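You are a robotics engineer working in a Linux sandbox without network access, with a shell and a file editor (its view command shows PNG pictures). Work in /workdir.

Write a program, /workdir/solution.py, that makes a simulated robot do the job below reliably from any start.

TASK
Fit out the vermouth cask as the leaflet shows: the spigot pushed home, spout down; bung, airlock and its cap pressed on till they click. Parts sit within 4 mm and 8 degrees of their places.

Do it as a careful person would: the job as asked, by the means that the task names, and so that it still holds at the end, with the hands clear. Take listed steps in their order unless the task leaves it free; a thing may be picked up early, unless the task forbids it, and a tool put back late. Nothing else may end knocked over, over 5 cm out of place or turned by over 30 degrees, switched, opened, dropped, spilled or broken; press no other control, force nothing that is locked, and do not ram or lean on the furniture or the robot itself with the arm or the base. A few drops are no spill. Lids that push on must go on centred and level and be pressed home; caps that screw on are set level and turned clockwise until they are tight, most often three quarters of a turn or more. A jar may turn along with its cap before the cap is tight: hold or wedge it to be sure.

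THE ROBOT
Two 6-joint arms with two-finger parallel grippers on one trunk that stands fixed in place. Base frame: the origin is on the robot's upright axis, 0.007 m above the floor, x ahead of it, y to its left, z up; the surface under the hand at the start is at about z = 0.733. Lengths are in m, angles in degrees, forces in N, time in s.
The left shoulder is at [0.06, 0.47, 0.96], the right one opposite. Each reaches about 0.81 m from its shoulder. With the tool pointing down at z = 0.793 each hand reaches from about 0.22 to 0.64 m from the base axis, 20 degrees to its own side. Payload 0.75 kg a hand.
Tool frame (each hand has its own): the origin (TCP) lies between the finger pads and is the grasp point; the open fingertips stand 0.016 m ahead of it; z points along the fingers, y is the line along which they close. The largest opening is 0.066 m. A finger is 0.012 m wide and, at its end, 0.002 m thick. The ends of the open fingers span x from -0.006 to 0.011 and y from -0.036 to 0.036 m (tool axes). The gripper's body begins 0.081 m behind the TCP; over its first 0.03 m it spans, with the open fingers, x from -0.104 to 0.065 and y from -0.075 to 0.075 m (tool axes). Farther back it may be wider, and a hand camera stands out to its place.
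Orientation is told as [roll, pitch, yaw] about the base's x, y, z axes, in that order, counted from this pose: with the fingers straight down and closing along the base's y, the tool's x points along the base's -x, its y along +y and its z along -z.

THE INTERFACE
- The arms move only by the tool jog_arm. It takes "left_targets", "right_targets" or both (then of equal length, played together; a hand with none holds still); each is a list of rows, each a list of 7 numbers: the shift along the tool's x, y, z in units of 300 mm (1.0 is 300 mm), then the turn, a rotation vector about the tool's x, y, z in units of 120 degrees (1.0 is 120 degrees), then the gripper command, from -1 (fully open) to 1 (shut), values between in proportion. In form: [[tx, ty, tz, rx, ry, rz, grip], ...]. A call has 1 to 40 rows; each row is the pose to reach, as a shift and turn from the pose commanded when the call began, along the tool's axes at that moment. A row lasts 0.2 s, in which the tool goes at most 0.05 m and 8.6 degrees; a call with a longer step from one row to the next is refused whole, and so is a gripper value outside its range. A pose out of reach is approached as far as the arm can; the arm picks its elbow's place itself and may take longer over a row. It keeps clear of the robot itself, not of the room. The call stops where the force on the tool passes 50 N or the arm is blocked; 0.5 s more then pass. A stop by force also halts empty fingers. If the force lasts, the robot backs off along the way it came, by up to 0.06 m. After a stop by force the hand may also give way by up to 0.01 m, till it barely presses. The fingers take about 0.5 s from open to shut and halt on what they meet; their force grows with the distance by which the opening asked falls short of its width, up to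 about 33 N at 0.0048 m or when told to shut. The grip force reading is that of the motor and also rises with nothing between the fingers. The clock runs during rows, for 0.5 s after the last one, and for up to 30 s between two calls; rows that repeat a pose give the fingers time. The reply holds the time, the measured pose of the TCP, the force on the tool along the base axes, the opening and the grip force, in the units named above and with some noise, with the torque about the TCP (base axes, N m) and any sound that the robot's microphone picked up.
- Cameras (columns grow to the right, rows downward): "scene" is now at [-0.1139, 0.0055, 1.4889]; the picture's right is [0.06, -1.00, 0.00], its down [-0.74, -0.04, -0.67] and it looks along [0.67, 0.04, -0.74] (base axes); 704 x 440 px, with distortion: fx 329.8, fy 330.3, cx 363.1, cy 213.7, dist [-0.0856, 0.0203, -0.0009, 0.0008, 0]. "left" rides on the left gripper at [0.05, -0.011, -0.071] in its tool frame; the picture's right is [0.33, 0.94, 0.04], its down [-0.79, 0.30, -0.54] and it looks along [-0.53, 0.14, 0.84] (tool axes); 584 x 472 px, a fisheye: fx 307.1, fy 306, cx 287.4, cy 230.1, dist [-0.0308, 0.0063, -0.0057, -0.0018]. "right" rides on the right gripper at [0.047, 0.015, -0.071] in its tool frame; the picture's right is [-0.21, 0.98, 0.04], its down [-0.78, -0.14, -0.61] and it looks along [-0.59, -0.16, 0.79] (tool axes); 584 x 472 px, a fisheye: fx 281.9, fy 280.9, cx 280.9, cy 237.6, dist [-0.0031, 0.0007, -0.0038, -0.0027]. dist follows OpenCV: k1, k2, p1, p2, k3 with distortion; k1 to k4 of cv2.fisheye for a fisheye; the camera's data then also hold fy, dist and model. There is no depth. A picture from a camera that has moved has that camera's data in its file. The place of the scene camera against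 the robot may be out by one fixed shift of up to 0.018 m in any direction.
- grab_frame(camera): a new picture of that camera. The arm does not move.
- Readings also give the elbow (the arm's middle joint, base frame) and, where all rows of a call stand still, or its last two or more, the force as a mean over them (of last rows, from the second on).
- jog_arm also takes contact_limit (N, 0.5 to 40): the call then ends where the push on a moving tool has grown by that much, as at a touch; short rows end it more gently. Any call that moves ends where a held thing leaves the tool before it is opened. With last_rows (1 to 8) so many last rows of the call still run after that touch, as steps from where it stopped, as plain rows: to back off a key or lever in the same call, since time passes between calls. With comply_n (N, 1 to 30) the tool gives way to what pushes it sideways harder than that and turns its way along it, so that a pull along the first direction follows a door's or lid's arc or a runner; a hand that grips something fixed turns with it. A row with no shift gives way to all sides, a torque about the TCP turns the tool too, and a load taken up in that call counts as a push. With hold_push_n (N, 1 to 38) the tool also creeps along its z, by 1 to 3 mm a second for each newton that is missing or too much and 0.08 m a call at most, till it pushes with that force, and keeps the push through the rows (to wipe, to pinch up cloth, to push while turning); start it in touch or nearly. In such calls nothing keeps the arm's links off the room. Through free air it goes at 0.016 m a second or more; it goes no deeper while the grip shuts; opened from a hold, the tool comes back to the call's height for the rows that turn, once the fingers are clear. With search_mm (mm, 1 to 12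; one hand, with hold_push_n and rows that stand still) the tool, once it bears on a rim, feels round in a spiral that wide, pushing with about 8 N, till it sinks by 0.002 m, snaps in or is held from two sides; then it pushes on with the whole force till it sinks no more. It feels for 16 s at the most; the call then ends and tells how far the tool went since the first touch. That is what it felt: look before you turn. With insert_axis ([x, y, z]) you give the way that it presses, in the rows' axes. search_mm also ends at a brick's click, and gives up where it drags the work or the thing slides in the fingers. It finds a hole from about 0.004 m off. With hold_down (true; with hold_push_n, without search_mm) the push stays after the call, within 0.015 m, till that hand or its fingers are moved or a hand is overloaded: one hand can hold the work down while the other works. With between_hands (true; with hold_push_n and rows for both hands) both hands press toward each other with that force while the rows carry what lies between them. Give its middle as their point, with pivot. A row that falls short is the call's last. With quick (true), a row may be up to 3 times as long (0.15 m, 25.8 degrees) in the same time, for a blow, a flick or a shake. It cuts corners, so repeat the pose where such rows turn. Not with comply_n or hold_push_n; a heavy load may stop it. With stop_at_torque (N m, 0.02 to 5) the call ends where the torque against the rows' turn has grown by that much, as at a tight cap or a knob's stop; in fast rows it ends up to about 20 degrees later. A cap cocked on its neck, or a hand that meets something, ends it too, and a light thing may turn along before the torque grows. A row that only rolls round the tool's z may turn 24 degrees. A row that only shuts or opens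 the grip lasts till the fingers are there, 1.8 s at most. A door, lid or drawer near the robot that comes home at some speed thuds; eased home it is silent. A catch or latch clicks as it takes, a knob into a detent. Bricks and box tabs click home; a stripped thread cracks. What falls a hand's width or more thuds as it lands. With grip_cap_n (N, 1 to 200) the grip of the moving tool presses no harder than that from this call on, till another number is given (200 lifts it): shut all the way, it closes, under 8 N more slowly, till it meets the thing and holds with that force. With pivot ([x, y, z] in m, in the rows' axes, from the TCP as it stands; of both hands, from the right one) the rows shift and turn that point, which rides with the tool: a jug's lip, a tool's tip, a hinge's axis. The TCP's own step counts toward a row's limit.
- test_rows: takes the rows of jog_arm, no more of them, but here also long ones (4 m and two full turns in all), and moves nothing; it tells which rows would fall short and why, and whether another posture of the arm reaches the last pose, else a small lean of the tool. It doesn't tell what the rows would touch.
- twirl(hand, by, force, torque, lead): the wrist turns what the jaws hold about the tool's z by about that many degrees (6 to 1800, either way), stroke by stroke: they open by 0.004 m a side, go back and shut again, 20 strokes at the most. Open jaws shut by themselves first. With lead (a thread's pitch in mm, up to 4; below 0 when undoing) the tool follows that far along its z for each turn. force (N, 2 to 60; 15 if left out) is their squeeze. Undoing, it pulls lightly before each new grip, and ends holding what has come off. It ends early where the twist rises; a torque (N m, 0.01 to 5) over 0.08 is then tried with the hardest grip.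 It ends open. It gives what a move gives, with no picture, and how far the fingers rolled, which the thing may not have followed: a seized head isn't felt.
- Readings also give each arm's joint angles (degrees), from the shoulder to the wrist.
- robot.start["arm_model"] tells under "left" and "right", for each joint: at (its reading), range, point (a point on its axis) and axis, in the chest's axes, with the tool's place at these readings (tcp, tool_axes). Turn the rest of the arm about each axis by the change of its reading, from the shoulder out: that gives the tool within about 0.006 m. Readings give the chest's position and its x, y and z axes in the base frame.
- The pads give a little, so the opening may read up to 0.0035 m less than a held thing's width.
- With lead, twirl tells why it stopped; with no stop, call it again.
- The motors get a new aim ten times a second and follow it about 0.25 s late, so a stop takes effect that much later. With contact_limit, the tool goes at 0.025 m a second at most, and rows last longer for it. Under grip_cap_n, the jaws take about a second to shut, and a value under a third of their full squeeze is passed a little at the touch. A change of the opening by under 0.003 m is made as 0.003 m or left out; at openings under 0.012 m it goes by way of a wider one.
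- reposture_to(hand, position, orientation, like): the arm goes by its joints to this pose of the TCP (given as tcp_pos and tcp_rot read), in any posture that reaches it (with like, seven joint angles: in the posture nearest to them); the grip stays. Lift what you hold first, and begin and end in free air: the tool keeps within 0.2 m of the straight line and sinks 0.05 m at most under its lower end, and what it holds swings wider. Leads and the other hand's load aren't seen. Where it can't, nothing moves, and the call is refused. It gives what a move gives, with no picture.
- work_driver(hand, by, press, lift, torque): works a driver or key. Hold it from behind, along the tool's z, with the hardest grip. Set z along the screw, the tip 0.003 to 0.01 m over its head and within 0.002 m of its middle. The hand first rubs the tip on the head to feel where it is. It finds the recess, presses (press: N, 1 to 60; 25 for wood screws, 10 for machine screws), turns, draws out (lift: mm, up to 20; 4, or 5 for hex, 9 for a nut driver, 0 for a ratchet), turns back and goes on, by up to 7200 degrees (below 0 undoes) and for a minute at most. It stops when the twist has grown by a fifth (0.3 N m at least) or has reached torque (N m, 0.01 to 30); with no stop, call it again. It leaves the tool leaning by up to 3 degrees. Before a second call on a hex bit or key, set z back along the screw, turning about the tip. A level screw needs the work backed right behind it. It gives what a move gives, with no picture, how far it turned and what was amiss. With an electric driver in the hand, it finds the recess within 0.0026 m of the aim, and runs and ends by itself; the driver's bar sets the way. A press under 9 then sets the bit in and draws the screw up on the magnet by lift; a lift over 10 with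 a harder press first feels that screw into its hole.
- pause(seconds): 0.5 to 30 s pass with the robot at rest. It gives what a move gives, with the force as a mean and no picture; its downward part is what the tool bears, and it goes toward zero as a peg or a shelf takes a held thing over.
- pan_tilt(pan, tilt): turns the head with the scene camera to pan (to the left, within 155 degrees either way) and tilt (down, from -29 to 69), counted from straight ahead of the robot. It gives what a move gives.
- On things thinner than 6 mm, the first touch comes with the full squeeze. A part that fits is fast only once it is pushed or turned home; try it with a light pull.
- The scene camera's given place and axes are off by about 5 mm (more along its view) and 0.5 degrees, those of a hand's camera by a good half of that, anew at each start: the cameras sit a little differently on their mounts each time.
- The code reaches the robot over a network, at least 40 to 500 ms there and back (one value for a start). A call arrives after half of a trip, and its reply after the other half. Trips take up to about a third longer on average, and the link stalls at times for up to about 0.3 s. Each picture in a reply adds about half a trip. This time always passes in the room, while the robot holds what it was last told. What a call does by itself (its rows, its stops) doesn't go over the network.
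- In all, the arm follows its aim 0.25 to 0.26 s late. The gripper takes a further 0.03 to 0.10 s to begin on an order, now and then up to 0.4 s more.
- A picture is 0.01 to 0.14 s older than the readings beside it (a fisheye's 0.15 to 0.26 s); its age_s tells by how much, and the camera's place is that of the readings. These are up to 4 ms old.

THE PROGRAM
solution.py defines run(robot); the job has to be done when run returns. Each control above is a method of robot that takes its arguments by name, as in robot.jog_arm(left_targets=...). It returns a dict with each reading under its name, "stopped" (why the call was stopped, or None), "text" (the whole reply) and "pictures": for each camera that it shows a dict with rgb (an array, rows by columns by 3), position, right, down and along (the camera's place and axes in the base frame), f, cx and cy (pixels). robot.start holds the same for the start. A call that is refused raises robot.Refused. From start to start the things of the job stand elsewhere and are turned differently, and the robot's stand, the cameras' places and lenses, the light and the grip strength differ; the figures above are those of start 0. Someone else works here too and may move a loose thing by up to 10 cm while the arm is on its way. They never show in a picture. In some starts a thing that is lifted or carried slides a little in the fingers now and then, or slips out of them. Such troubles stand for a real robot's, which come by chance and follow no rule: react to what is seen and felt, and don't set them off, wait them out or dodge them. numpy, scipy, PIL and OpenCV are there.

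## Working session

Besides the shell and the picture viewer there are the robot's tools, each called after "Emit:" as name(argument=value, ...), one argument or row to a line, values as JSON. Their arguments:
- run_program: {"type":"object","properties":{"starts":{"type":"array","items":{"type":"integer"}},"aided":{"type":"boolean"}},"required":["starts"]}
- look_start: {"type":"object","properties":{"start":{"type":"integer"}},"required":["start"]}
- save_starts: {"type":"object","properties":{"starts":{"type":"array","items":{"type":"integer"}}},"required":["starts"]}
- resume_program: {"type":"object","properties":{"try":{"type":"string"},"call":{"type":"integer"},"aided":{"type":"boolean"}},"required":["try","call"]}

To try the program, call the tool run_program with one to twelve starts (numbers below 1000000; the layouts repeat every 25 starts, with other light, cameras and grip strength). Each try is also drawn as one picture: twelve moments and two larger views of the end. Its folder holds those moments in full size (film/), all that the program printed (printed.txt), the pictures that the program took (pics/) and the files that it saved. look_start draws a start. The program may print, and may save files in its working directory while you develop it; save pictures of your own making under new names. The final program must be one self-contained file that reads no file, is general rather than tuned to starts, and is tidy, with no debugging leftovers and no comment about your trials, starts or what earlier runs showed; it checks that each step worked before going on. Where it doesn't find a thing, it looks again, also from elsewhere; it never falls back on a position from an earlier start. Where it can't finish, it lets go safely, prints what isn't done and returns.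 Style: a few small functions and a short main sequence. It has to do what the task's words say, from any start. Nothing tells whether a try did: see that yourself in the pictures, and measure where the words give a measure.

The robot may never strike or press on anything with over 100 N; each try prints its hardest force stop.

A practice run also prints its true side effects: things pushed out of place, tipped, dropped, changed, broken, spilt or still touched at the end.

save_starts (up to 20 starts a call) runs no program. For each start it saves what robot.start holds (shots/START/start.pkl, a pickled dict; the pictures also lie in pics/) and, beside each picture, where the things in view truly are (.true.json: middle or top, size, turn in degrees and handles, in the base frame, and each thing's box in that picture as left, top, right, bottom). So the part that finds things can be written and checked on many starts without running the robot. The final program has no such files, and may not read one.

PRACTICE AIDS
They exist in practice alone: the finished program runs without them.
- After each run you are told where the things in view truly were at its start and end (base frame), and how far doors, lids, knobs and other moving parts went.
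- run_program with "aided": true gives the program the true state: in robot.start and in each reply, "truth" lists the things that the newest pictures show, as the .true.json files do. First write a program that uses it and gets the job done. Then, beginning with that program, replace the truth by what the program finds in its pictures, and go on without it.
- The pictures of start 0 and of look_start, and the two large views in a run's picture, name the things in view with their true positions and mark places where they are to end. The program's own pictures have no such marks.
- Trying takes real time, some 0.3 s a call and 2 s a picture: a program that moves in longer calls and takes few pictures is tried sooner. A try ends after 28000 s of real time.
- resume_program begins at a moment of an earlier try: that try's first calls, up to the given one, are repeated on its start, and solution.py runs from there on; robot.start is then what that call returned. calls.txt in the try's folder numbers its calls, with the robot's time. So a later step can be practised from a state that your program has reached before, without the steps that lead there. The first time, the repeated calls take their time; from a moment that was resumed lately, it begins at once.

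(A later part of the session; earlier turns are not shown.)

```bash
cd /workdir; cat src/60_planning.py; cat src/50_finding.py
```

```text
# ---------------------------------------------------------------------------- planning

FINGER_BALLS = np.concatenate([np.linspace(tip, base, 9) for tip, base in [
    ((-.5, 1, 15.5, 1), (-17, 10, -33, 7)), ((6, 1, 15.5, 1), (21, 10, -33, 7)), ((2.5, 1, 15.5, 1), (2, 17, -35, 13))]]
    + [box((-9, 14), [16], (-45, -62), [15])])
HAND_BALLS = np.r_[FINGER_BALLS, FINGER_BALLS * [1, -1, 1, 1],
                   box((-8, 6), range(-60, 61, 15), [-86], [15]), box((-19, 17), (-72, 72), (-94, -77), [4]),
                   box([-96], (-10, 10), [-107], [16]), box([-77], (-10, 10), [-116], [16]),
                   [(-52, 0, -123, 15), (-20, 3, -115, 24), (0, 3, -115, 24), (0, 0, -150, 36), (0, 0, -180, 30), (0, 0, -200, 32)]]
JAW_TRAVEL = np.outer(np.sign(HAND_BALLS[:, 1]) * (HAND_BALLS[:, 2] > -70), Y / 2)
FOREARM_BALLS = box([0], [0], range(0, 300, 30), [34])
PITCHES = np.arange(-130, 131, 10) * DEG
BACK_OFF, LIFT, PLAY = 45, 35, 16


def hand_balls(widths):
    return HAND_BALLS[:, :3] + np.multiply.outer(np.minimum(widths, OPEN), JAW_TRAVEL)


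def clearance(arm, joints, widths, things, load=np.zeros((0, 3))):
    """For each posture, the least gap between the things and the hand, its camera, its load or the forearm."""
    frames = chain(arm.base, joints)
    centres = np.concatenate([apply(frames[5], hand_balls(widths)), apply(frames[5], [apply(arm.mount, -11 * Z), *load]),
                              apply(frames[2], FOREARM_BALLS[:, :3])], -2)
    radii = np.r_[HAND_BALLS[:, 3], 14, np.zeros(len(load)), FOREARM_BALLS[:, 3]]
    return np.min([(thing.distance(centres, 70) - radii).min(-1) for thing in things], axis=0)


def rate(arm, tools, widths, things):
    """Cost and postures of short runs of tool poses (stations x runs), with the jaws' widths."""
    options = arm.postures(np.array(tools))
    margins = np.minimum(options - JOINT_RANGE[0], JOINT_RANGE[1] - options)
    strain = np.exp(-np.abs(margins) / (8 * DEG)).sum(3) + 2 * np.exp(-(options[..., 4] / (14 * DEG)) ** 2)
    swing = np.abs(np.diff(options, axis=1)).max((1, 3), initial=0)
    costs = np.where((margins > 0).all((1, 3)) & (swing < 1), strain.max(1) + swing ** 2, np.inf)
    postures = np.where((costs[0] <= costs[1])[:, None], *np.nan_to_num(options))
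    costs = costs.min(0)
    for joints, width in zip(postures, np.broadcast_to(widths, postures.shape[:2])):
        fine = np.isfinite(costs)
        if fine.any():
            gaps = clearance(arm, joints[fine], width[fine], things)
            costs[fine] += np.where(gaps > .5, 2.5 / (np.abs(gaps) + .5), np.inf)
    return costs, postures


def arch(arm, ends, shifts):
    """A smooth way between two postures, drawn towards the places that lie so far off their own."""
    options = np.nan_to_num(arm.postures(pose(shifts) @ arm.tool_at(ends)) - ends)
    pulls = np.clip(ends + options[norm(options, axis=2).argmin(0), [0, 1]].clip(-1, 1), *JOINT_RANGE)
    knots = np.array([ends[0], *pulls.repeat(2, 0), ends[1]])[:, None]
    share = np.linspace(0, 1, int(np.abs(np.diff(knots, axis=0)).sum(0).max() / (5 * DEG)) + 5)[:, None]
    while len(knots) > 1:
        knots = knots[:-1] + np.diff(knots, axis=0) * (share - .1 * np.sin(2 * np.pi * share))
    return knots[0]


def route(arm, goal, things):
    """A clear way through joint space: straight if it can be, else arched as little as needed."""
    ends = np.array([arm.joints, goal])
    load = apply(arm.grasp, arm.load.shape.corners[::3] * arm.load.scale) if arm.load else []
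    room = clearance(arm, ends, arm.width, things, load)
    for ample, height in product((18, 10, 5), np.linspace(0, 350, 150)):
        path = arch(arm, ends, height * DICE.normal(Z, .4, (2, 3)))
        dense = ndimage.zoom(path, (2.5, 1), order=1, mode='nearest')
        places = arm.tool_at(dense)[:, :3, 3]
        needed = np.minimum(ample, (room - 3 + .1 * norm(places[:, None] - places[[0, -1]], axis=2)).min(1))
        if (clearance(arm, dense, arm.width, things, load) > needed).all():
            return path[1:]
    raise Setback(f'no clear way for the {arm.side} arm')


def grasps(scene, thing, odd=False):
    """Tool poses in a thing's frame that pinch it across its axis, with their widths and costs; odd ones lie in between.

    Thin holds cost more where the fingers hide them from the camera, as do holds at the foot and those like failed ones."""
    turn, lean, shallow = DICE.uniform(0, [15 * DEG, 10 * DEG, 6]) * odd
    ways = [(azimuth + turn * (sides is AROUND), height * thing.scale, width * thing.scale, pitch + lean)
            for azimuth, (height, width, sides), pitch in product(AROUND, HOLDS[thing.name], PITCHES) if azimuth in sides]
    azimuths, heights, widths, pitches = np.transpose(ways)
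    tools = pose(np.outer(heights, Z)) @ spin(Z, azimuths) @ spin(Y, pitches) @ FINGERS_DOWN @ pose(-PINCH - shallow * Z)
    gaps = (thing.distance(apply(thing.pose @ tools, hand_balls(widths + 5))) - HAND_BALLS[:, 3]).min(1)
    distrust = sum(1.5 * np.exp(-norm((tools[:, 2] - tool[2]) * [2, 2, 2, .1], axis=1) ** 2)
                   for other, tool in scene.letdowns if other is thing)
    costs = (widths < 12) * np.exp(.3 + pitches / (25 * DEG)) + 3 * (heights < 10) + shallow / 4 + distrust
    return tools, widths, np.where(gaps > 2, costs, np.inf)


@dataclass
class Stop:
    """Ways for one arm to hold a part at one place; indexing picks one of them."""
    arm: Arm
    place: np.ndarray
    cost: np.ndarray
    tool: np.ndarray        # in the part's frame
    width: np.ndarray
    backed_off: np.ndarray  # the posture with the open hand clear of the part
    lifted: np.ndarray      # the posture with the part clear of the place

    def __getitem__(self, index):
        return Stop(self.arm, self.place, *(ways[index] for ways in list(vars(self).values())[2:]))


def rate_stop(arm, thing, family, places, things, pressed=False):
    """Rate the grasps on a part that is taken or left at the first of the places, and moved by the others."""
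    tools, widths, costs = family
    held = np.array(places)[:, None] @ tools
    tilt = np.arccos(np.clip(-held[..., 2, 2].max(0), -1, 1))
    fine, postures = np.isfinite(costs) & (tilt < 95 * DEG), np.zeros((len(places) + 3, len(tools), 6))
    looking_up = np.maximum(0, -held[0, :, 2, 0])
    costs = np.where(fine, costs + tilt ** 2 + looking_up * (1 + 2 * pressed * looking_up), np.inf)
    approach = [held[0, fine] @ pose(-back * Z) for back in (BACK_OFF, BACK_OFF / 2, 0)]
    jaws = [widths[fine] + PLAY] * 3 + [widths[fine]] * len(places)
    extra, postures[:, fine] = rate(arm, [*approach, *held[:, fine]], jaws, things)
    costs[fine] += extra + pressed * np.exp((58 - postures[2, fine, 2] / DEG) / 12)
    count = len(tools) // min(thing.shape.turns, len(AROUND))
    best = costs.reshape(-1, count).argmin(0) * count + np.arange(count)
    return Stop(arm, places[0], costs, tools, widths, postures[0], postures[-1])[best]


def lifting(place, way=LIFT * Z):
    return pose(np.outer([0, .5, 1], way)) @ place


def ease_of_taking(scene, thing, tries=30):
    """The least cost of taking a loose part, and the grasps for it; in a tight spot, odd ones are tried too."""
    options, places = [], lifting(thing.pose)
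    while len(options) < tries and all(cost > 6 for cost, _ in options):
        family = grasps(scene, thing, odd=bool(options))
        options.append((min(rate_stop(arm, thing, family, places, scene.around(thing)).cost.min() for arm in scene.arms), family))
    return min(options, key=lambda option: option[0])


def table_places(scene, thing):
    """For each of a part's stances, its usual one first, poses in which it could be set down."""
    for stance in sorted(stances(thing), key=lambda stance: round(abs(stance[2, 2] - PARTS[thing.name].stands))):
        yaws = [0] if thing.shape.turns == ROUND and abs(stance[2, 2]) > .99 else AROUND[::4]
        yield [pose(spot, yaw * Z) @ stance for spot, yaw in product(scene.free_spots(thing), yaws)]


def first_leg(scene, thing, family, stopovers, limit):
    """Start and end of the first leg on the easiest way to the seat, and whether that leg gets there.

    Sets of stopovers are added until a way is within the limit. A part that is not round may go in askew."""
    part, seat, nodes, tolls = PARTS[thing.name], scene.seat(thing), [], []

    def add(places, toll, pressed=False):
        nodes.append([rate_stop(arm, thing, family, places, scene.around(thing), pressed) for arm in scene.arms])
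        tolls.append(toll)

    add(lifting(thing.pose), 0)
    rolls = [0] if thing.shape.turns == ROUND else np.arange(-90, 91, 15) * DEG
    for roll in rolls:
        add(lifting(seat @ spin(Z, roll), (part.depth + 15) * seat[:3, 2]), 2 * bool(roll) + 2 * abs(roll), part.snaps)
    for places in stopovers:
        for place in places:
            add(lifting(place), 4)
        costs = np.array([np.r_[left.cost, right.cost] for left, right in nodes])
        legs = np.array([(costs + row).min(1) + tolls for row in costs])
        totals, previous = sparse.csgraph.dijkstra(legs, indices=0, return_predecessors=True)
        goal = end = 1 + totals[1:1 + len(rolls)].argmin()
        if totals[goal] < limit:
            while previous[end]:
                end = previous[end]
            return *easiest(zip(nodes[0], nodes[end]))[1:], end == goal


def plan_carry(scene, thing):
    """A leg straight to the seat if there is an easy one, else the first of a way over the table."""
    for attempt in range(15):
        if leg := first_leg(scene, thing, grasps(scene, thing, odd=attempt > 0), [[]], 11):
            return leg
    for family in (ease_of_taking(scene, thing)[1], grasps(scene, thing, odd=True)):
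        if leg := first_leg(scene, thing, family, table_places(scene, thing), np.inf):
            return leg
    raise Setback(f'no hand can take the {thing.name} to its seat')


def easiest(legs):
    """Cost, start and end of the easiest of some legs, each a pair of stops, with its best grasp."""
    options = [(np.inf, None, None)]
    for start, end in legs:
        grasp = (start.cost + end.cost).argmin()
        options.append((start.cost[grasp] + end.cost[grasp], start[grasp], end[grasp]))
    return min(options, key=lambda option: option[0])


def plan_aside(scene, thing, later):
    """Start and end of a leg to a place on the table that is in the open now and in the later scene, if there is one."""
    family, things = ease_of_taking(scene, thing)[1], scene.around(thing)
    starts = [rate_stop(arm, thing, family, lifting(thing.pose), things) for arm in scene.arms]
    for places in table_places(later, thing):
        cost, *leg = easiest((start, rate_stop(start.arm, thing, family, lifting(place), things + later.around(thing)))
                             for start, place in product(starts, places))
        if cost < np.inf:
            return leg


def plan_shift(scene, thing, place, pressed=False):
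    """Start and end of a leg that slides or turns a thing towards a place, as far as one grasp allows."""
    things, family, way = scene.around(thing), grasps(scene, thing), glide(thing.pose, nearest_alike(place, thing), 40)
    for count in range(len(way), 0, -1):
        places = [thing.pose, *way[:count]]
        cost, *leg = easiest((rate_stop(arm, thing, family, places, things, pressed),
                              rate_stop(arm, thing, family, places[::-1], things)) for arm in scene.arms)
        if cost < (25 if count > 1 else np.inf):
            return leg
    raise Setback(f'no hand can shift the {thing.name}')


# ----------------------------------------------------------------------- finding things

CELL, LEVELS, CORNER = 3, 19, np.array([130, -580, 0])
PLAN = CORNER + CELL * np.moveaxis(np.mgrid[:222, :414, :1], 0, -1)[:, :, 0]
COLOURS = {  # red less green, green less blue, and red, as shares of the table's grey: means, then spreads
    'table': ((0, 0, 1), (.015, .02, .12)),
    'shade': ((.02, .03, .7), (.025, .035, .2)),
    'wood': ((.16, .23, 1.25), (.07, .1, .22)),
    'dark': ((.14, .09, .5), (.045, .06, .22)),
    'red': ((.47, .19, 1.05), (.15, .12, .3)),
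    'yellow': ((.16, .55, 1.15), (.08, .18, .25)),
    'blue': ((-.26, -.36, .43), (.1, .13, .25)),
    'clear': ((-.09, .01, 1.05), (.035, .045, .18)),
}


def commonest(pixels):
    pixels = DICE.choice(pixels, 500)
    traits = np.log(pixels) @ [[1, 0, .1], [-1, 1, 0], [0, -1, 0]]
    alike = norm(traits[:, None] - traits, axis=2) < .03
    return np.median(pixels[alike[alike.sum(1).argmax()]], axis=0)


def colour_shares(plan):
    """For each pixel of a picture scaled to the table's grey, the likelihood of each colour, and of any but grey."""
    traits = plan @ np.float32([[1, 0, 1], [-1, 1, 0], [0, -1, 0]])
    odds = np.stack([(1 + (((traits - mean) / spread) ** 2).sum(-1) / 8) ** -5.5 / spread.prod()
                     for mean, spread in np.float32(list(COLOURS.values()))], -1)
    return np.dstack([odds, odds[..., 2:].sum(-1)]) / odds.sum(-1, keepdims=True)


class Chart:
    """How well the views agree on each colour, for the cells of the space just above the table."""

    def __init__(self, views, level, screens):
        self.corner = CORNER + level * Z
        sums = np.zeros((LEVELS, *PLAN.shape[:2], len(COLOURS) + 2), np.float32)
        for view in views:
            coarse = PLAN[1::3, 1::3] + level * Z
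            seen = view.sees(coarse.reshape(-1, 3), screens, 2).reshape(coarse.shape[:2]).repeat(3, 0).repeat(3, 1)
            plan = sample(view.picture['rgb'], view.project(PLAN + level * Z)) + np.float32(3)
            core = seen & (np.abs(PLAN - [400, 60, 0]) < [190, 370, 1]).all(-1)
            if core.sum() < 2000:
                continue
            votes = np.log(.06 + colour_shares(plan / commonest(plan[core])))
            votes = np.dstack([votes, np.ones_like(plan[..., 0])]) * seen[..., None]
            row, column, height = (view.eye - self.corner) / CELL
            for index in range(LEVELS):
                towards_eye = cv2.getRotationMatrix2D((column, row), 0, 1 - index / height)
                sums[index] += cv2.warpAffine(votes, towards_eye, PLAN.shape[1::-1])
        self.cells = {colour: np.exp((sums[..., index] - .8) / (sums[..., -1] + .3)).transpose(1, 2, 0)
                      for index, colour in enumerate([*COLOURS, 'any'])}

    def at(self, colour, points):
        index = np.clip(np.rint((points - self.corner) / CELL).astype(int), 0, np.array(self.cells[colour].shape) - 1)
        return self.cells[colour][tuple(np.moveaxis(index, -1, 0))]

    def find_table(self, cask):
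        """The edges of the grey area around the cask; what lies beyond them is faded out."""
        labels = ndimage.label(ndimage.binary_opening(self.cells['table'][..., 0] > .22, iterations=3))[0]
        near = labels[norm((PLAN - cask.middle)[..., :2], axis=-1) < 250]
        edges = ConvexHull(PLAN[np.isin(labels, near[near > 0]), :2]).equations
        for cells in self.cells.values():
            cells *= np.interp(overhang(PLAN, edges), (-20, 40), (1, 0))[..., None]
        return edges

    def erase(self, thing):
        near = norm((PLAN - thing.middle)[..., :2], axis=-1) < 1.1 * thing.shape.radius + 10
        outside = thing.distance(PLAN[near][:, None] + np.outer(self.corner[2] + CELL * np.arange(LEVELS), Z), 5) > 4
        for cells in self.cells.values():
            cells[near] *= outside

    def guesses(self, thing, cells, stance, count):
        """The poses in which the thing, in this stance, best fills a blob in the cells."""
        inside, reach = apply(stance, thing.shape.inside * thing.scale) / CELL, int(thing.shape.radius * thing.scale / CELL) + 4
        flat = cells @ np.histogram(inside[:, 2], np.arange(LEVELS + 1) - .5, density=True)[0].astype(np.float32)
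        turns, fills = spin(Z, np.linspace(0, 2 * np.pi, 2 * reach, endpoint=False)), []
        for turn in turns:
            body = np.histogram2d(*apply(turn, inside).T[:2], np.arange(-reach, reach + 2) - .5)[0]
            ring = ndimage.maximum_filter(body > 0, 7) ^ ndimage.binary_dilation(body)
            fills.append(cv2.filter2D(flat, -1, body / body.sum() - ring / ring.sum()))
        fills, found = np.array(fills), []
        for _ in range(count):
            turn, row, column = np.unravel_index(fills.argmax(), fills.shape)
            near = norm(PLAN - PLAN[row, column], axis=2) < thing.shape.radius
            for way in (turn, turn - reach):
                place = PLAN[near][fills[way, near].argmax()] + self.corner * Z
                found.append(pose(place) @ turns[way] @ stance)
            fills[:, near] = -1
        return found


def stances(thing, slack=.01):
    """Poses that lay a thing over the origin, on each of the faces on which it can rest."""
    alike, found = thing.shape.alike, []
    corners = (thing.shape.corners - thing.shape.inside.mean(0) * [len(alike) == 1, 0, 1]) * thing.scale
    normals, offsets = np.hsplit(ConvexHull(corners).equations, [3])
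    stable = (normals @ (-normals * offsets).T + offsets).max(0) < slack
    for down in normals[stable][np.argsort(-offsets[stable, 0])]:
        if all((apply(alike, -down) @ other[2, :3]).max() < .94 for other in found):
            turn = pose(turn=Rotation.align_vectors([-Z, X], [down, (3, 2, 1)], [1, 1e-6])[0].as_rotvec())
            laid = apply(turn, thing.shape.corners * thing.scale)
            found.append(pose(-laid.min(0) - np.ptp(laid, axis=0) * [.5, .5, 0]) @ turn)
    return found


def best_views(thing, views, screens, count=5):
    """The views that show most of a thing, largest and least washed out."""
    points = thing.place(thing.shape.inside[:20])

    def merit(view):
        darkness = 255 - sample(view.picture['rgb'], view.project(points[None])).min(2).mean()
        return view.sees(points, screens).mean() * min(darkness, 30) / norm(view.eye - thing.middle)

    return sorted(views, key=merit)[-count:]


def best_fit(options, views, screens, freedom):
    """Of some rough guesses at a large thing, the one that can be fitted best."""
    scores = [fit(option, views, screens, freedom, passes=WIDE + ROUGH + FINE) for option in options]
    if max(scores) < .45:
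        raise Setback(f'the {options[0].name} was not found')
    return options[np.argmax(scores)]


def find_leaflet(spots, views, cask):
    """The leaflet is the leaning plane that holds most of the landmarks."""
    level = cask.pose[2, 3]
    spots = spots[(np.abs(spots - [650, 100, level + 150]) < [400, 700, 140]).all(1) & (cask.distance(spots) > 10)]
    turns = pose(level * Z) @ spin(Z, np.arange(-180, 0) * DEG)
    across, back, up = np.moveaxis(apply(inv(turns), spots), -1, 0)
    feet = back - up * np.tan(30 * DEG)
    counts = np.array([np.histogram(row, np.arange(0, 1200, 8))[0] for row in feet])
    turn, foot = np.unravel_index(counts.argmax(), counts.shape)
    middle = np.percentile(across[turn, feet[turn] // 8 == foot], [10, 90]).mean()
    options = [Thing('leaflet', LEAFLET, turns[turn] @ pose((middle + aside, 8 * foot + 6, 0))) for aside in range(-90, 91, 30)]
    return best_fit(options, views, [cask], (50, 50, 0, 0, 0, 2, .1))


def find_cask(views):
    """The cask is found by the brown patch of its board on the table, and then by its outline."""
    board, chart = Thing('board', Shape(BOARD), np.eye(4)), Chart(views, 740, [PLATFORM])
    brown = chart.cells['dark'] + chart.cells['red'] > chart.cells['table'] + chart.cells['shade'] + .05
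    grey = np.cumsum(chart.cells['table'][..., 1:2] > .3, axis=1)
    guesses = chart.guesses(board, brown & (0 < grey) & (grey < grey[:, -1:]), pose(-board.middle * X), 3)
    return best_fit([Thing('cask', CASK, guess) for guess in guesses], views, [PLATFORM], (20, 20, 10, 0, 0, 10, .06))


def search_lying(thing, views, screens, level, freedom):
    """Search for a thing on the table, where it mostly lies flat but may lean on something."""
    leaning = search(thing, views, screens, freedom)
    flat = replace(thing, pose=leaning[1])
    ups = np.concatenate([apply(flat.shape.alike, stance[2, :3]) for stance in stances(flat)]) @ flat.pose[:3, :3].T
    flat.pose = pose(flat.middle, np.cross(ups[ups[:, 2].argmax()], Z)) @ pose(-flat.middle) @ flat.pose
    flat.pose[2, 3] += level - flat.place(flat.shape.corners)[:, 2].min()
    return unless_clearly(search(flat, views, screens, (3, 3, 1, 0, 0, 3), tries=6), leaning)


def search_held(thing, view, screens):
    """Search for a thing in the hand, where it mostly stays put but may slide, swivel or roll."""
    x, _, z = thing.pose[:3, 2] @ view.tool[:3, :3]
    axes, roll = view.tool @ pose(PINCH, np.arctan2(x, z) * Y), 8 if thing.shape.turns == 1 else 1
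    return unless_clearly(search(thing, [view], screens, (1, 1.5, 1.2, 1.2, 1.5, roll ** .5), axes, 8),
                          search(thing, [view], screens, (4, 1.5, 4, 1.5, 8, roll), axes, 30))


def find(thing, colour, chart, views, screens):
    """Search for a thing wherever colour and outline speak most for it."""
    tilt = 6 * (thing.name in PARTS)
    guesses = [guess for stance, hue in product(stances(thing, 1), (colour, 'any'))
               for guess in chart.guesses(thing, chart.cells[hue], stance, 5)]

    def support(option):
        inside = option.place(thing.shape.inside)
        return np.all([other.distance(inside, 1) > -2 for other in screens], axis=0).mean() * chart.at(colour, inside).mean() ** .5

    def likelihood(option):
        met = fit(option, best_views(option, views, screens), screens, (5, 5, 2.5, tilt, tilt, 15), pose(option.middle))
        return met * support(option)

    best = max((replace(thing, pose=guess) for guess in [*guesses, thing.pose]), key=likelihood)
    met, best.pose = search_lying(best, best_views(best, views, screens), screens, chart.corner[2], (3, 3, 2, tilt, tilt, 6))
    return met * min(1, 2.2 * support(best)), best.pose
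```

```bash
cd /workdir; cat src/10_geometry.py src/20_shapes.py src/25_parts.py; cat dev/x.py dev/tail.py dev/tr.py dev/l.sh dev/g.sh
```

```text
"""Fit out the vermouth cask: drip cup, spigot, handle, bung, airlock, float and cap.

The hand cameras survey the table, which also calibrates both arms. Each part is then
found by its outline, carried (by way of the table where it must change hands or grip),
fitted and checked by sight. Lengths are in mm, angles in radians, forces in N; poses
are 4 x 4 matrices in the base frame unless their name says otherwise.
"""
from contextlib import suppress
from copy import copy
from dataclasses import dataclass, replace
from itertools import combinations, product

import cv2
import numpy as np
from numpy.linalg import inv, norm
from scipy import ndimage, sparse
from scipy.spatial import ConvexHull
from scipy.spatial.transform import Rotation

DEG = np.pi / 180
X, Y, Z = np.eye(3)
DICE = np.random.default_rng(0)


class Setback(Exception):
    """A step did not come out as planned."""


# ---------------------------------------------------------------------------- geometry

def pose(shift=(0, 0, 0), turn=(0, 0, 0)):
    """Rigid transforms from shifts and rotation vectors."""
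    shift, turn = np.broadcast_arrays(np.asarray(shift, float), np.asarray(turn, float))
    out = np.tile(np.eye(4), shift.shape[:-1] + (1, 1))
    matrices = Rotation.from_rotvec(turn.reshape(-1, 3).copy()).as_matrix()
    out[..., :3, :3] = matrices.reshape(turn.shape + (3,))
    out[..., :3, 3] = shift
    return out


def spin(axis, angles):
    return pose(turn=np.multiply.outer(angles, axis))


def nudge(six):
    return pose(six[..., :3], six[..., 3:])


def twist(transform):
    """The shift and rotation vector of transforms, as six numbers each."""
    shift = transform[..., :3, 3]
    turn = Rotation.from_matrix(transform[..., :3, :3].reshape(-1, 3, 3)).as_rotvec()
    return np.concatenate([shift, turn.reshape(shift.shape)], -1)


def apply(transform, points):
    """Every one of the points under every one of the transforms."""
    points = np.asarray(points, float)
    if points.ndim == 1:
        return transform[..., :3, :3] @ points + transform[..., :3, 3]
    return points @ np.swapaxes(transform[..., :3, :3], -1, -2) + transform[..., None, :3, 3]


def unit(vectors):
    return vectors / (norm(vectors, axis=-1, keepdims=True) + 1e-12)


def skew(vectors):
    return np.cross(np.eye(3), vectors[..., None, :])


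def overhang(points, edges):
    """How far points lie outside the edges of a convex area, seen from above."""
    return (points[..., :2] @ edges[:, :2].T + edges[:, 2]).max(-1)


def glide(start, end, step):
    """Poses along the straight way from start to end, at most step apart."""
    way = twist(inv(start) @ end)
    count = int(max(norm(way[:3]), 150 * norm(way[3:])) / step) + 1
    return start @ nudge(np.linspace(0, way, count + 1)[1:])


# ------------------------------------------------------------------------------ shapes

def lathe(*profile, axis=Z, at=(0, 0, 0)):
    """Corners of a convex turned solid, from (radius, height) pairs."""
    around = apply(spin(axis, np.arange(24) * 15 * DEG), np.roll(axis, 1))
    return np.concatenate([radius * around + height * axis for radius, height in profile]) + at


def box(*spans):
    return np.array(list(product(*spans)), float)


def rounded(corners, radius):
    """A box with its edges rounded off."""
    ball = apply(spin(Z, np.arange(15, 360, 30) * DEG), apply(spin(Y, np.arange(15, 180, 30) * DEG), 1.035 * Z)).reshape(-1, 3)
    return corners.mean(0) + np.sign(ball) * (np.ptp(corners, axis=0) / 2 - radius) + radius * ball


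class Shape:
    """A union of convex solids, which looks alike in so many turns about its z axis.

    Solids given as clear do not hide what lies behind them."""

    def __init__(self, *solids, clear=(), turns=1):
        self.turns, self.alike = turns, spin(Z, np.arange(turns) * 2 * np.pi / turns)
        self.corners = np.concatenate([*solids, *clear])
        self.middle = (self.corners.min(0) + self.corners.max(0)) / 2
        self.radius = norm(self.corners - self.middle, axis=1).max()
        self.solids, edges = [], []
        for corners in (*solids, *clear):
            hull, middle = ConvexHull(corners), corners.mean(0)
            radius = norm(corners - middle, axis=1).max()
            self.solids.append((middle, radius, np.unique(hull.equations.round(4), axis=0)))
            for face, corner in np.argwhere(hull.neighbors > np.arange(len(hull.neighbors))[:, None]):
                normals = hull.equations[[face, hull.neighbors[face, corner]], :3]
                start, end = corners[np.delete(hull.simplices[face], corner)]
                if normals[0] @ normals[1] < .9999:
                    count = int(norm(end - start) / np.clip(radius / 9, 3, 8)) + 1
                    edges += [(start + (end - start) * (k + .5) / count, unit(end - start), *normals)
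                              for k in range(count)]
        self.opaque, self.edges = self.solids[:len(solids)], np.swapaxes(edges, 0, 1)
        points = DICE.uniform(self.corners.min(0), self.corners.max(0), (int(60 * self.radius), 3))
        self.inside = points[Thing('', self, np.eye(4)).distance(points) < 0]


@dataclass(eq=False)
class Thing:
    name: str
    shape: Shape
    pose: np.ndarray
    scale: float = 1

    def place(self, points):
        return apply(self.pose, np.asarray(points) * self.scale)

    def local(self, points):
        return apply(inv(self.pose), points) / self.scale

    @property
    def middle(self):
        return self.place(self.shape.middle)

    def distance(self, points, far=60):
        """How far points lie outside the thing, up to far."""
        points = self.local(points)
        out = np.full(points.shape[:-1], float(far))
        close = norm(points - self.shape.middle, axis=-1) < self.shape.radius + far
        points, gaps = points[close], out[close]
        for middle, radius, planes in self.shape.solids:
            near = norm(points - middle, axis=1) - radius < gaps
            gaps[near] = np.minimum(gaps[near], (planes[:, :3] @ points[near].T + planes[:, 3:]).max(0) * self.scale)
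        out[close] = gaps
        return out

    def hides(self, eye, points, margin):
        """Which of the points the thing, grown by margin, hides from the eye."""
        eye = self.local(eye)
        rays, hidden = self.local(points) - eye, np.zeros(len(points), bool)
        directions = unit(rays)
        for middle, radius, planes in self.shape.opaque:
            near = ~hidden & (norm(middle - eye) ** 2 - (directions @ (middle - eye)) ** 2 < (radius + margin) ** 2)
            if near.any():
                rate = planes[:, :3] @ rays[near].T + 1e-9
                share = (margin - planes[:, :3] @ eye - planes[:, 3])[:, None] / rate
                hidden[near] = np.where(rate < 0, share, 0).max(0) < np.where(rate > 0, share, 1).min(0)
        return hidden

    def outline(self, eye):
        """Points and directions of the edges that show from the eye."""
        points, along, first, second = self.shape.edges
        to_eye = unit(self.local(eye) - points)
        facing = np.sort([(first * to_eye).sum(1), (second * to_eye).sum(1)], axis=0)
        shown = (facing[1] > 0) & ((facing[0] < 0) | ((first * second).sum(1) < .85))
        shown[shown] = ~self.hides(eye, self.place(points[shown]), -.15)
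        return self.place(points[shown]), along[shown] @ self.pose[:3, :3].T


def staves(*profile):
    return lathe(*profile, axis=X, at=110.7 * Z)


def disc(radius, height, **place):
    return lathe((radius, height - .1), (radius, height), **place)


ROUND = 360
HOOPS = [(71.4, 34.9), (70, 48.1), (65.4, 75.9), (61.7, 92.8)]
BOARD = box((-184.8, 84.6), (-59.7, 59.7), (.5, 10))
CASK = Shape(staves((71.4, -34.9), (72.1, 0), (71.4, 34.9)),
             *[staves(*np.multiply(HOOPS[k:k + 2], (1, end))) for k in range(3) for end in (1, -1)],
             *[box((54.2 * end, 69.6 * end), (-55, 55), (10, 62)) for end in (1, -1)],
             BOARD, lathe((19.1, 175), (19.1, 195)),
             clear=[disc(13.8, 195.1), disc(25, 15.8, at=-150 * X), disc(29, 15.5, at=-150 * X)])
BLOCK = Shape(box((-85, 85), (-40, 40), (0, 22)), turns=2)
REST = Shape(box((-60, 60), (-25, 25), (0, 7.3)),
             *[box(x, y, (7.3, top)) for x in ((-15.8, -8.2), (36.3, 43.9))
               for y, top in (((-20, 20), 31.2), ((-20, -11), 40.3), ((11, 20), 40.3))])
LEAFLET = Shape(np.r_[box((-212, 212), (0, 1), [4]), box((-212, 212), (153, 154), [268])],
                box((-212, 212), (1, 120), (0, 3)))
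CUP = Shape(lathe((21.4, 0), (26, 26)), turns=ROUND)
SPIGOT = Shape(lathe((8.3, 0), (9.3, 25.4)), lathe((12.4, 25.4), (12.4, 33.4)), lathe((9.5, 33.4), (9.5, 80)),
               lathe((13.5, -10.6), (13.5, 14.2), axis=X, at=83.4 * Z), lathe((6.5, -10), (5, -29.6), axis=X, at=83.4 * Z),
               clear=[disc(6.8, 14.3, axis=X, at=83.4 * Z)])
HANDLE = Shape(lathe((5.1, 0), (5.1, 17.3)), lathe((8.8, 17.3), (8.8, 22.2)),
               rounded(box((-4.1, 4.1), (-16.8, 16.8), (22.5, 39.5)), 2.4), turns=2)
BUNG = Shape(lathe((11, 0), (12.2, 12)), lathe((17, 12), (17, 26)), clear=[disc(6, 26.1)], turns=ROUND)
AIRLOCK = Shape(lathe((3.8, 0), (3.8, 16.5)), lathe((3.8, 15.5), (19, 23.5), (19, 66)), turns=ROUND)
FLOAT = Shape(lathe((12.5, 0), (12.5, 31.5), (4.4, 36.5)), lathe((4.4, 35.5), (4.4, 51.2)), turns=ROUND)
CAP = Shape(lathe((22.4, 0), (22.4, 10)), lathe((15.8, 10), (15.8, 25.4)), turns=ROUND)
PLATFORM = Thing('platform', Shape(box((-300, 178), (-620, 620), (0, 838))), np.eye(4))
UNSEEN = Thing('unseen', Shape(box((180, 1e3), (-1e3, 1e3), (0, 980)), box((560, 1e3), (-1e3, 1e3), (0, 1040))), np.eye(4))
TABLE = Shape(box((0, 1e3), (-1e3, 1e3), (-50, 0)))


@dataclass
class Part:
    """What a part looks like, and where and how it is fitted to its host."""
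    shape: Shape
    colour: str
    host: str
    seat: np.ndarray        # its pose in the host's frame
    depth: float            # how far it goes in, along its own -z
    snaps: bool = False
    stands: bool = True


PARTS = {  # in the leaflet's order
    'cup': Part(CUP, 'red', 'cask', pose((-150, 0, 12)), 6),
    'spigot': Part(SPIGOT, 'wood', 'cask', pose((-67.2, 0, 79.6), -90 * DEG * Y), 25.5, stands=False),
    'handle': Part(HANDLE, 'dark', 'spigot', pose((-3.1, 0, 83.4), 90 * DEG * Y), 17.5),
    'bung': Part(BUNG, 'red', 'cask', pose(184.5 * Z), 10.5, snaps=True),
    'airlock': Part(AIRLOCK, 'clear', 'bung', pose(9.6 * Z), 16.5, snaps=True, stands=False),
    'float': Part(FLOAT, 'yellow', 'airlock', pose(25.5 * Z), 41),
    'cap': Part(CAP, 'blue', 'airlock', pose(59 * Z), 7, snaps=True),
}
AROUND = np.arange(0, 360, 15) * DEG
ALONG_X, ALONG_Y = AROUND[6::12], AROUND[::12]
HOLDS = {  # heights at which a thing may be pinched, with its thickness there and the ways the jaws may close
    'cask': [(191.5, 38.2, ALONG_X)],
    'cup': [(18, 51, AROUND)],
    'spigot': [(50, 19, AROUND), (58, 19, AROUND)],
    'handle': [(33, 8.2, ALONG_X), (31, 33.6, ALONG_Y)],
    'bung': [(20, 34, AROUND), (22.5, 34, AROUND)],
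    'airlock': [(38, 38, AROUND), (52, 38, AROUND)],
    'float': [(49, 9, AROUND), (24, 25, AROUND)],
    'cap': [(19, 31.6, AROUND), (22, 31.6, AROUND), (5, 44.8, AROUND)],
}


def nearest_alike(place, thing):
    """Of the poses in which a thing at this place looks the same, the one nearest to its own."""
    turn, step = inv(place) @ thing.pose, 2 * np.pi / thing.shape.turns
    return place @ spin(Z, step * round(np.arctan2(turn[1, 0] - turn[0, 1], turn[0, 0] + turn[1, 1]) / step))


# dev helpers on top of src/*.py
import os;os.environ["OPENBLAS_NUM_THREADS"]="1"
import glob,pickle,sys,os,time
for _f in sorted(glob.glob('/workdir/src/*.py')): exec(compile(open(_f).read(),_f,'exec'))
np.set_printoptions(precision=1,suppress=True,linewidth=200)
LAY=pickle.load(open('/workdir/dev/layouts.pkl','rb'))
def lay_k(n):
    T=LAY[n%25]['truth'];return sum(T['vermouth cask']['size'])*1e3/(278+144+196)
def lay_cask(t,k):
    return pose([t['centre'][0]*1e3,t['centre'][1]*1e3,t['foot_top_z'][0]*1e3],(t['yaw']+90)*DEG*Z)@pose(46*k*X)
def lay_arms(robot,n):
    A=[Arm(robot,s) for s in('left','right')];L=LAY[n%25]
    for a,x in zip(A,(L['x'][:12],L['x'][36:48])):
        a.errors=np.array([np.zeros(6),x[:6],np.r_[x[6:9]*1e3,x[9:]]])
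    return A
def extra(r): return [l for l in r['text'].split('\n') if not l.startswith(('left','right','chest','head','t:'))]

from plot import grid,panel
def old_views(d,calibrated=True):
    V=pickle.load(open('/workdir/'+d+'/V.pkl','rb'));A={};out=[]
    for v in V:
        s=v['side']
        if s not in A:
            a=A[s]=Arm.__new__(Arm);a.side=s;a.sign=1 if s=='left' else -1;a.shoulder=np.array([60,470*a.sign,960.]);x=(v['x'][:12] if s=='left' else v['x'][36:48])*calibrated
            a.errors=np.array([np.zeros(6),x[:6],np.r_[x[6:9]*1e3,x[9:]]]);a.stated_mount=v['M'].copy();a.stated_mount[:3,3]*=1e3;a.held=None;a.grip=66
        a=A[s];a.reading=v['q'];a.width=v['w']*1e3;w=View(a,v['pic']);w.tag=v['tag'];w.truth={t['name']:t for t in v['truth'] or []};w.other=v.get('other');out.append(w)
    return out
def crop(view,c,half,n=300,things=(),screens=(),gamma=.75,dots=True):
    z=unit(c-view.eye);x=unit(np.cross(z,Z+1e-3*X));y=np.cross(z,x);g=np.linspace(-half,half,n)
    im=cv2.remap(view.picture['rgb'],view.project(c+g[None,:,None]*x+g[:,None,None]*y).astype(np.float32),None,cv2.INTER_CUBIC)[...,::-1]
    im=(255*(im/255.)**gamma).astype(np.uint8).copy()
    for t in things:
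        P,_=t.outline(view.eye)
        if t.name!='finger': P=P[view.sees(P,[s for s in screens if s.name!=t.name])]
        r=P-view.eye;r=r[r@z>0];r=r/(r@z)[:,None]*norm(c-view.eye)
        for u,v in (np.c_[r@x,r@y]+half)/(2*half)*(n-1):
            if 0<=u<n-1 and 0<=v<n-1: im[int(v):int(v)+2,int(u):int(u)+2]=(0,255,0)
    return im
NAMES={'vermouth cask':'cask','wooden spigot':'spigot','spigot handle':'handle','copper drip cup':'cup','airlock float':'float','bored bung':'bung','airlock body':'airlock','airlock cap':'cap','fittings block':'block','tap rest':'rest','leaflet':'leaflet'}
def shape_of(n): return globals()[n.upper()]
def lay_world(n):
    E,k,P=pickle.load(open('/workdir/dev/truths.pkl','rb'))[n%25];T={m:Thing(m,shape_of(m),p,k) for m,p in P.items() if m!='leaflet'}
    a,b,c=np.array(LAY[n%25]['truth']['leaflet']['size'])*1e3
    T['leaflet']=Thing('leaflet',Shape(np.r_[box((-a/2,a/2),(-b/2,b/2),(0,8)),box((-a/2,a/2),(b/2-45,b/2),[c])]),P['leaflet'])
    T['table']=Thing('table',Shape(box((0,1e3),(-1e3,1e3),(-50,0))),pose(T['cask'].pose[2,3]*Z));T['platform']=PLATFORM
    return E,T
def lay_views(n):
    V=old_views(LAY[n]['dir']);E,T=lay_world(n);V[0].arm.errors,V[8].arm.errors=E
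    for v in V:v.locate()
    return V,T
def cal_err(V,E,z=745):
    """per arm: rms/max shift (mm) of table points between the present calibration and E, after a common rigid fit"""
    P=np.stack(np.meshgrid(np.arange(200,660,50.),np.arange(-400,500,50.),[z]),-1).reshape(-1,3);A=[];B=[];S=[]
    for v in V:
        C=v.camera_for(E[v.arm.side=='right']);p=P[v.sees(P)&(norm(P-v.eye,axis=1)<550)];r=apply(inv(C),p)@v.camera[:3,:3].T;d=v.eye+r-p;u=unit(r);M=np.eye(3)-u[:,:,None]*u[:,None]
        A.append(M@np.concatenate([np.tile(np.eye(3),(len(p),1,1)),skew(p)],2));B.append(M@d[...,None]);S+=[v.arm.side]*len(p)
    A=np.concatenate(A).reshape(-1,6);B=np.concatenate(B).ravel();e=norm((B-A@np.linalg.lstsq(A,B)[0]).reshape(-1,3),axis=1);S=np.array(S)
    return np.array([[np.sqrt((e[S==s]**2).mean()),e[S==s].max()] for s in('left','right')]).ravel()
def lay_scene(n):
    st=pickle.load(open('/workdir/dev/stage2.pkl','rb'));s3=pickle.load(open('/workdir/dev/stage3.pkl','rb'));V=old_views(LAY[n]['dir'],False)[:16];S=Scene.__new__(Scene);S.arms=[V[0].arm,V[8].arm]
    V[0].arm.errors,V[8].arm.errors=s3[n][0]
    for v in V:v.locate();v.arm.load=None
    S.things={k:Thing(k,shape_of(k),*p) for k,p in s3[n][1].items()};S.table_top=pickle.load(open('/workdir/dev/edges.pkl','rb'))[n];S.hull=s3[n][2];S.fitted=set();S.snapped=set();S.corrected=[];S.drawn_out=0;S.letdowns=[];return S,V
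class Run:
    """replay of a recorded run: Run('026_200').at(k) -> scene, views, record"""
    def __init__(s,name):
        s.d=glob.glob('/workdir/runs/'+name.replace('_start','_').replace('_','_start'))[0];s.rec=[];s.name=s.d.split('/')[-1].replace('start','')
        with open(s.d+'/rec.pkl','rb') as f:
            while f.peek(1): s.rec.append(pickle.load(f))
        s.pics=sorted([p for p in glob.glob(s.d+'/pics/*.png') if '/000_' not in p],key=lambda p:int(p.split('/')[-1].split('_')[0]))
    def at(s,k):
        r=s.rec[k];S=Scene.__new__(Scene);S.things={n:Thing(n,shape_of(n),p.copy(),c) for n,(p,c) in r['things'].items()};S.arms=[]
        S.fitted={S.things[n] for n in r['fitted']};S.snapped={S.things[n] for n in r['snapped']};S.corrected=[];S.drawn_out=r.get('drawn_out',0);S.letdowns=[];S.table_top=r['top'];V=[]
        for d in r['arms']:
            a=Arm.__new__(Arm);vars(a).update({k:v.copy() if isinstance(v,np.ndarray) else v for k,v in d.items()});a.load=S.things.get(a.load);S.arms.append(a)
        for v in r['views']:
            a=S.arms[v['side']=='right'];keep=a.reading,a.width;a.reading,a.width=v['reading'],v['width']
            V.append(View(a,dict(v['pic'],rgb=cv2.imread(s.pics[v['pic']['no']-1])[...,::-1].copy())));a.reading,a.width=keep
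            V[-1].truth={NAMES.get(t['name']):t for t in v['pic']['truth'] or []}
        return S,V,r
D6=np.repeat([1,DEG],3)
def full(view,S,names=('cask',),gamma=.7):
    im=(255*(view.picture['rgb'][...,::-1]/255.)**gamma).astype(np.uint8).copy()
    for n in names:
        t=S.things[n] if isinstance(n,str) else n;P=t.outline(view.eye)[0];P=P[view.sees(P,[s for s in S.around() if s.name!=t.name])]
        for u,v in view.project(P): im[int(v+.5)-1:int(v+.5)+1,int(u+.5)-1:int(u+.5)+1]=(0,255,0)
    return im


# ---- dev recorder
import pickle as _pk, time as _tm, traceback as _tb, os as _os
np.set_printoptions(precision=1,suppress=True,linewidth=220)
_LOG=open('log.txt','w',1);_ST={'n':0,'pic':0,'t':0,'ims':[],'rec':[],'sum':[]};_D=np.repeat([1,DEG],3)
def _log(*a): print('[%d %.0fs]'%(_ST['n'],_ST['t']),*a,file=_LOG)
class _Rec:
    def __init__(s,r): s.r=r;s.start=r.start;s.Refused=r.Refused
    def __getattr__(s,k):
        def f(**kw):
            _ST['n']+=1
            try: r=getattr(s.r,k)(**kw)
            except s.Refused as e: _log('REFUSED',k,e);raise
            _ST['t']=r.get('t',_ST['t']);ex=[l for l in r['text'].split('\n') if not l.startswith(('left','right','chest','head','t:','stops so far'))]
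            if k=='grab_frame':
                _ST['pic']+=1
                for p in r['pictures'].values(): p['no']=_ST['pic'];p['truth']=r.get('truth')
            else:
                _ST['reply']=r
                if ex: _log('   TEXT',k,ex)
            return r
        return f
def _crop(view,t,screens,label,n=240):
    c=t.middle;half=t.shape.radius*1.35;z=unit(c-view.eye);x=unit(np.cross(z,Z+1e-3*X));y=np.cross(z,x);g=np.linspace(-half,half,n)
    im=cv2.remap(view.picture['rgb'],view.project(c+g[None,:,None]*x+g[:,None,None]*y).astype(np.float32),None,cv2.INTER_LINEAR)[...,::-1]
    im=(255*(im/255.)**.75).astype(np.uint8).copy();P,_=t.outline(view.eye);P=P[view.sees(P,[s for s in screens if s.name!=t.name])]
    r=P-view.eye;r=r[r@z>0];r=r/(r@z)[:,None]*norm(c-view.eye)
    for u,v in (np.c_[r@x,r@y]+half)/(2*half)*(n-1):
        if 0<=u<n-1 and 0<=v<n-1: im[int(v):int(v)+2,int(u):int(u)+2]=(0,255,0)
    cv2.putText(im,label,(2,14),0,.45,(0,0,0),3);cv2.putText(im,label,(2,14),0,.45,(255,255,255),1)
    _os.makedirs('w',exist_ok=True);cv2.imwrite('w/%03d_%s.jpg'%(len(_ST['rec'])-1,t.name),im)
def _snap(S): return dict(things={k:(t.pose.copy(),t.scale) for k,t in S.things.items()},fitted=[t.name for t in S.fitted],snapped=[t.name for t in S.snapped],top=S.table_top,drawn_out=S.drawn_out,call=_ST['n'],
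    arms=[{k:(v.copy() if isinstance(v,np.ndarray) else v.name if isinstance(v,Thing) else v) for k,v in vars(a).items() if k!='robot'} for a in S.arms])
def _vw(v): return dict(side=v.arm.side,reading=v.reading,width=v.width,pic={k:x for k,x in v.picture.items() if k!='rgb'})
def _keep(S,kind,views,name=None):
    _ST['rec'].append(None)
    with open('rec.pkl','ab') as f: _pk.dump(dict(_snap(S),kind=kind,name=name,views=[_vw(v) for v in views]),f)
def _wrap(owner,name):
    def deco(g):
        f=owner[name] if isinstance(owner,dict) else getattr(owner,name)
        w=lambda *a,**k:g(f,*a,**k)
        owner.__setitem__(name,w) if isinstance(owner,dict) else setattr(owner,name,w)
    return deco
@_wrap(globals(),'search')
def _(f,*a,**k): m=f(*a,**k);_ST.setdefault('mets',[]).append(round(float(m[0]),2));return m
@_wrap(Scene,'watch')
def _(f,S,view,t,*a,**k):
    _keep(S,'watch',[view],t.name);P=t.pose.copy();_ST['mets']=[];mode='hand' if t is view.arm.load else 'seat' if S.in_seat(t) else 'table';ax=view.tool@pose(PINCH) if mode=='hand' else P
    try: return f(S,view,t,*a,**k)
    finally:
        _log('  watch#%d'%(len(_ST['rec'])-1),t.name,mode,_ST['mets'],twist(inv(ax)@t.pose@inv(P)@ax)/_D,*(['misfit',twist(inv(nearest_alike(S.seat(t),t))@t.pose)/_D] if t.name in PARTS and S.misfit(t)[0]<15 else []))
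        _crop(view,t,S.around(),'%d %s %s'%(len(_ST['rec'])-1,mode,_ST['mets']))
@_wrap(Scene,'spot_cask')
def _(f,S,views,**k):
    c=S.things['cask'];P=Q=c.pose.copy();_ST['mets']=[]
    try: Q=f(S,views,**k);return Q
    finally: _log('  cask',_ST['mets'],twist(inv(P)@Q)/_D)
@_wrap(Scene,'survey')
def _(f,S,*a,**k): V=f(S,*a,**k);_keep(S,'survey',V);_log('survey#%d'%(len(_ST['rec'])-1));return V
@_wrap(Scene,'take_stock')
def _(f,S,*a,**k):
    _ST['S']=S;old={n:t.middle for n,t in S.things.items()};f(S,*a,**k);_keep(S,'stock',[])
    _log('STOCK#%d'%(len(_ST['rec'])-1),*['%s %s z%.2f;'%(n,t.middle.round(),t.pose[2,2]) for n,t in S.things.items() if n not in old or norm(old[n]-t.middle)>3],'missing',[n for n in SOUGHT if n not in S.things])
def _stop(s): T=s.place@s.tool;return '%s cost %.1f tilt %.0f h %.0f w %.1f at %s q %s'%(s.arm.side,s.cost,np.arccos(-T[2,2]*.99999)/DEG,apply(s.tool,PINCH)[2],s.width,s.place[:3,3].round(),(s.lifted/DEG).round())
for _n in('visit','insert','set_down'):
    @_wrap(globals(),_n)
    def _(f,S,t,s,*a,n=_n):
        _keep(S,n,[],t.name);_log(n.upper()+'#%d'%(len(_ST['rec'])-1),t.name,_stop(s));_ST['sum'].append({'visit':t.name[:3]+s.arm.side[0].upper(),'insert':'>','set_down':'_'}[n]);r=f(S,t,s,*a)
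        return r
@_wrap(globals(),'take')
def _(f,S,t,s): f(S,t,s);_log('  width %.1f'%s.arm.width)
def _force(a): r=_ST['reply'];return np.array(r.get(a.side+'_mean force',r[a.side+'_ft_force']))
@_wrap(Arm,'push')
def _(f,a,force,*k):
    f(a,force,*k);S=_ST['S'];t=a.load;_log('  push %.0f'%norm(force),'F',_force(a),*([twist(inv(nearest_alike(S.seat(t),t))@t.pose)/_D] if t else []),'w %.1f'%a.width)
@_wrap(Arm,'play')
def _(f,a,aims):
    r=dict(side=a.side,aim0=a.aim.copy(),q0=a.reading.copy(),aims=np.array(aims),off=a.offset.copy(),heading=a.heading.copy(),goal=getattr(a,'goal',None),load=a.load and a.load.name,by=[x.name for x in _tb.extract_stack()[-14:-1] if x.name not in('_','<lambda>')])
    try: f(a,aims)
    finally:
        with open('plays.pkl','ab') as g: _pk.dump(dict(r,q=a.reading.copy(),F=_force(a),call=_ST['n']),g)
@_wrap(Arm,'settle')
def _(f,a,tool,*k):
    n=_ST['n'];f(a,tool,*k);_log('  settle',_ST['n']-n,twist(inv(tool)@a.tool)/_D,'F',_force(a))
def _sb(s,*a): Exception.__init__(s,*a);_log('SETBACK',*a,[x.name for x in _tb.extract_stack()[:-1] if x.name not in('_','<lambda>')][-4:],[round(b.width,1) for b in _ST['S'].arms]);_ST['sum'].append('!')
Setback.__init__=_sb
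@_wrap(globals(),'run')
def _(f,robot):
    t0=_tm.time()
    try: f(_Rec(robot))
    except Exception: _log(_tb.format_exc());print(_tb.format_exc()[-600:])
    S=_ST.get('S');_keep(S,'end',[]);_log('END',' '.join(_ST['sum']),'fitted',len(S.fitted));print(' '.join(_ST['sum']),'| fitted',len(S.fitted),'| real %.0f cpu %.0f'%(_tm.time()-t0,_tm.process_time()))
# tr.py run [names]: changes of the true poses over a run
from x import *
R=Run(sys.argv[1]);names=sys.argv[2].split(',');last={};lo,hi=map(int,sys.argv[3:5]) if len(sys.argv)>3 else (0,9999)
for k,r in enumerate(R.rec):
    for v in r['views']:
        for t in v['pic']['truth'] or []:
            n=NAMES.get(t['name'])
            if n in names:
                s=np.r_[np.array(t['centre'])*1e3,t['yaw'],np.array(t['foot_top_z'])*1e3].round().astype(int)
                if (n not in last or np.abs(s-last[n]).max()>1):
                    last[n]=s
                    if lo<=r['call']<=hi: print(r['call'],'#%d'%k,r['name'],'|',n,*s)
#!/bin/bash
# l.sh run from_call to_call [grep -v pattern]
f=$(ls /workdir/runs/${1/_/_start}/log.txt)
awk -v a=$2 -v b=$3 '/^\[/{n=substr($1,2)+0; if(n>=a&&n<=b){$2="";$1=n;print}}' $f | grep -v "${4:-zzzz}" | sed 's/  */ /g; s/\[ /[/g; s/ \]/]/g; s/-0\. /0 /g; s/\([0-9]\)\.\([] ]\)/\1\2/g; s/\([[ -]\)0\./\1./g' | cut -c1-${W:-170}
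#!/bin/bash
# g.sh run grep-args... : compact grep in a log
f=/workdir/runs/${1/_/_start}/log.txt; shift
grep "$@" $f | sed 's/  */ /g; s/\[ /[/g; s/ \]/]/g; s/^\[\([0-9]*\) [0-9]*s\]/\1/; s/-0\.\([] ]\)/0\1/g; s/\([0-9]\)\.\([] ]\)/\1\2/g; s/\([[ -]\)0\./\1./g; s/watch//' | cut -c1-${W:-130}
```

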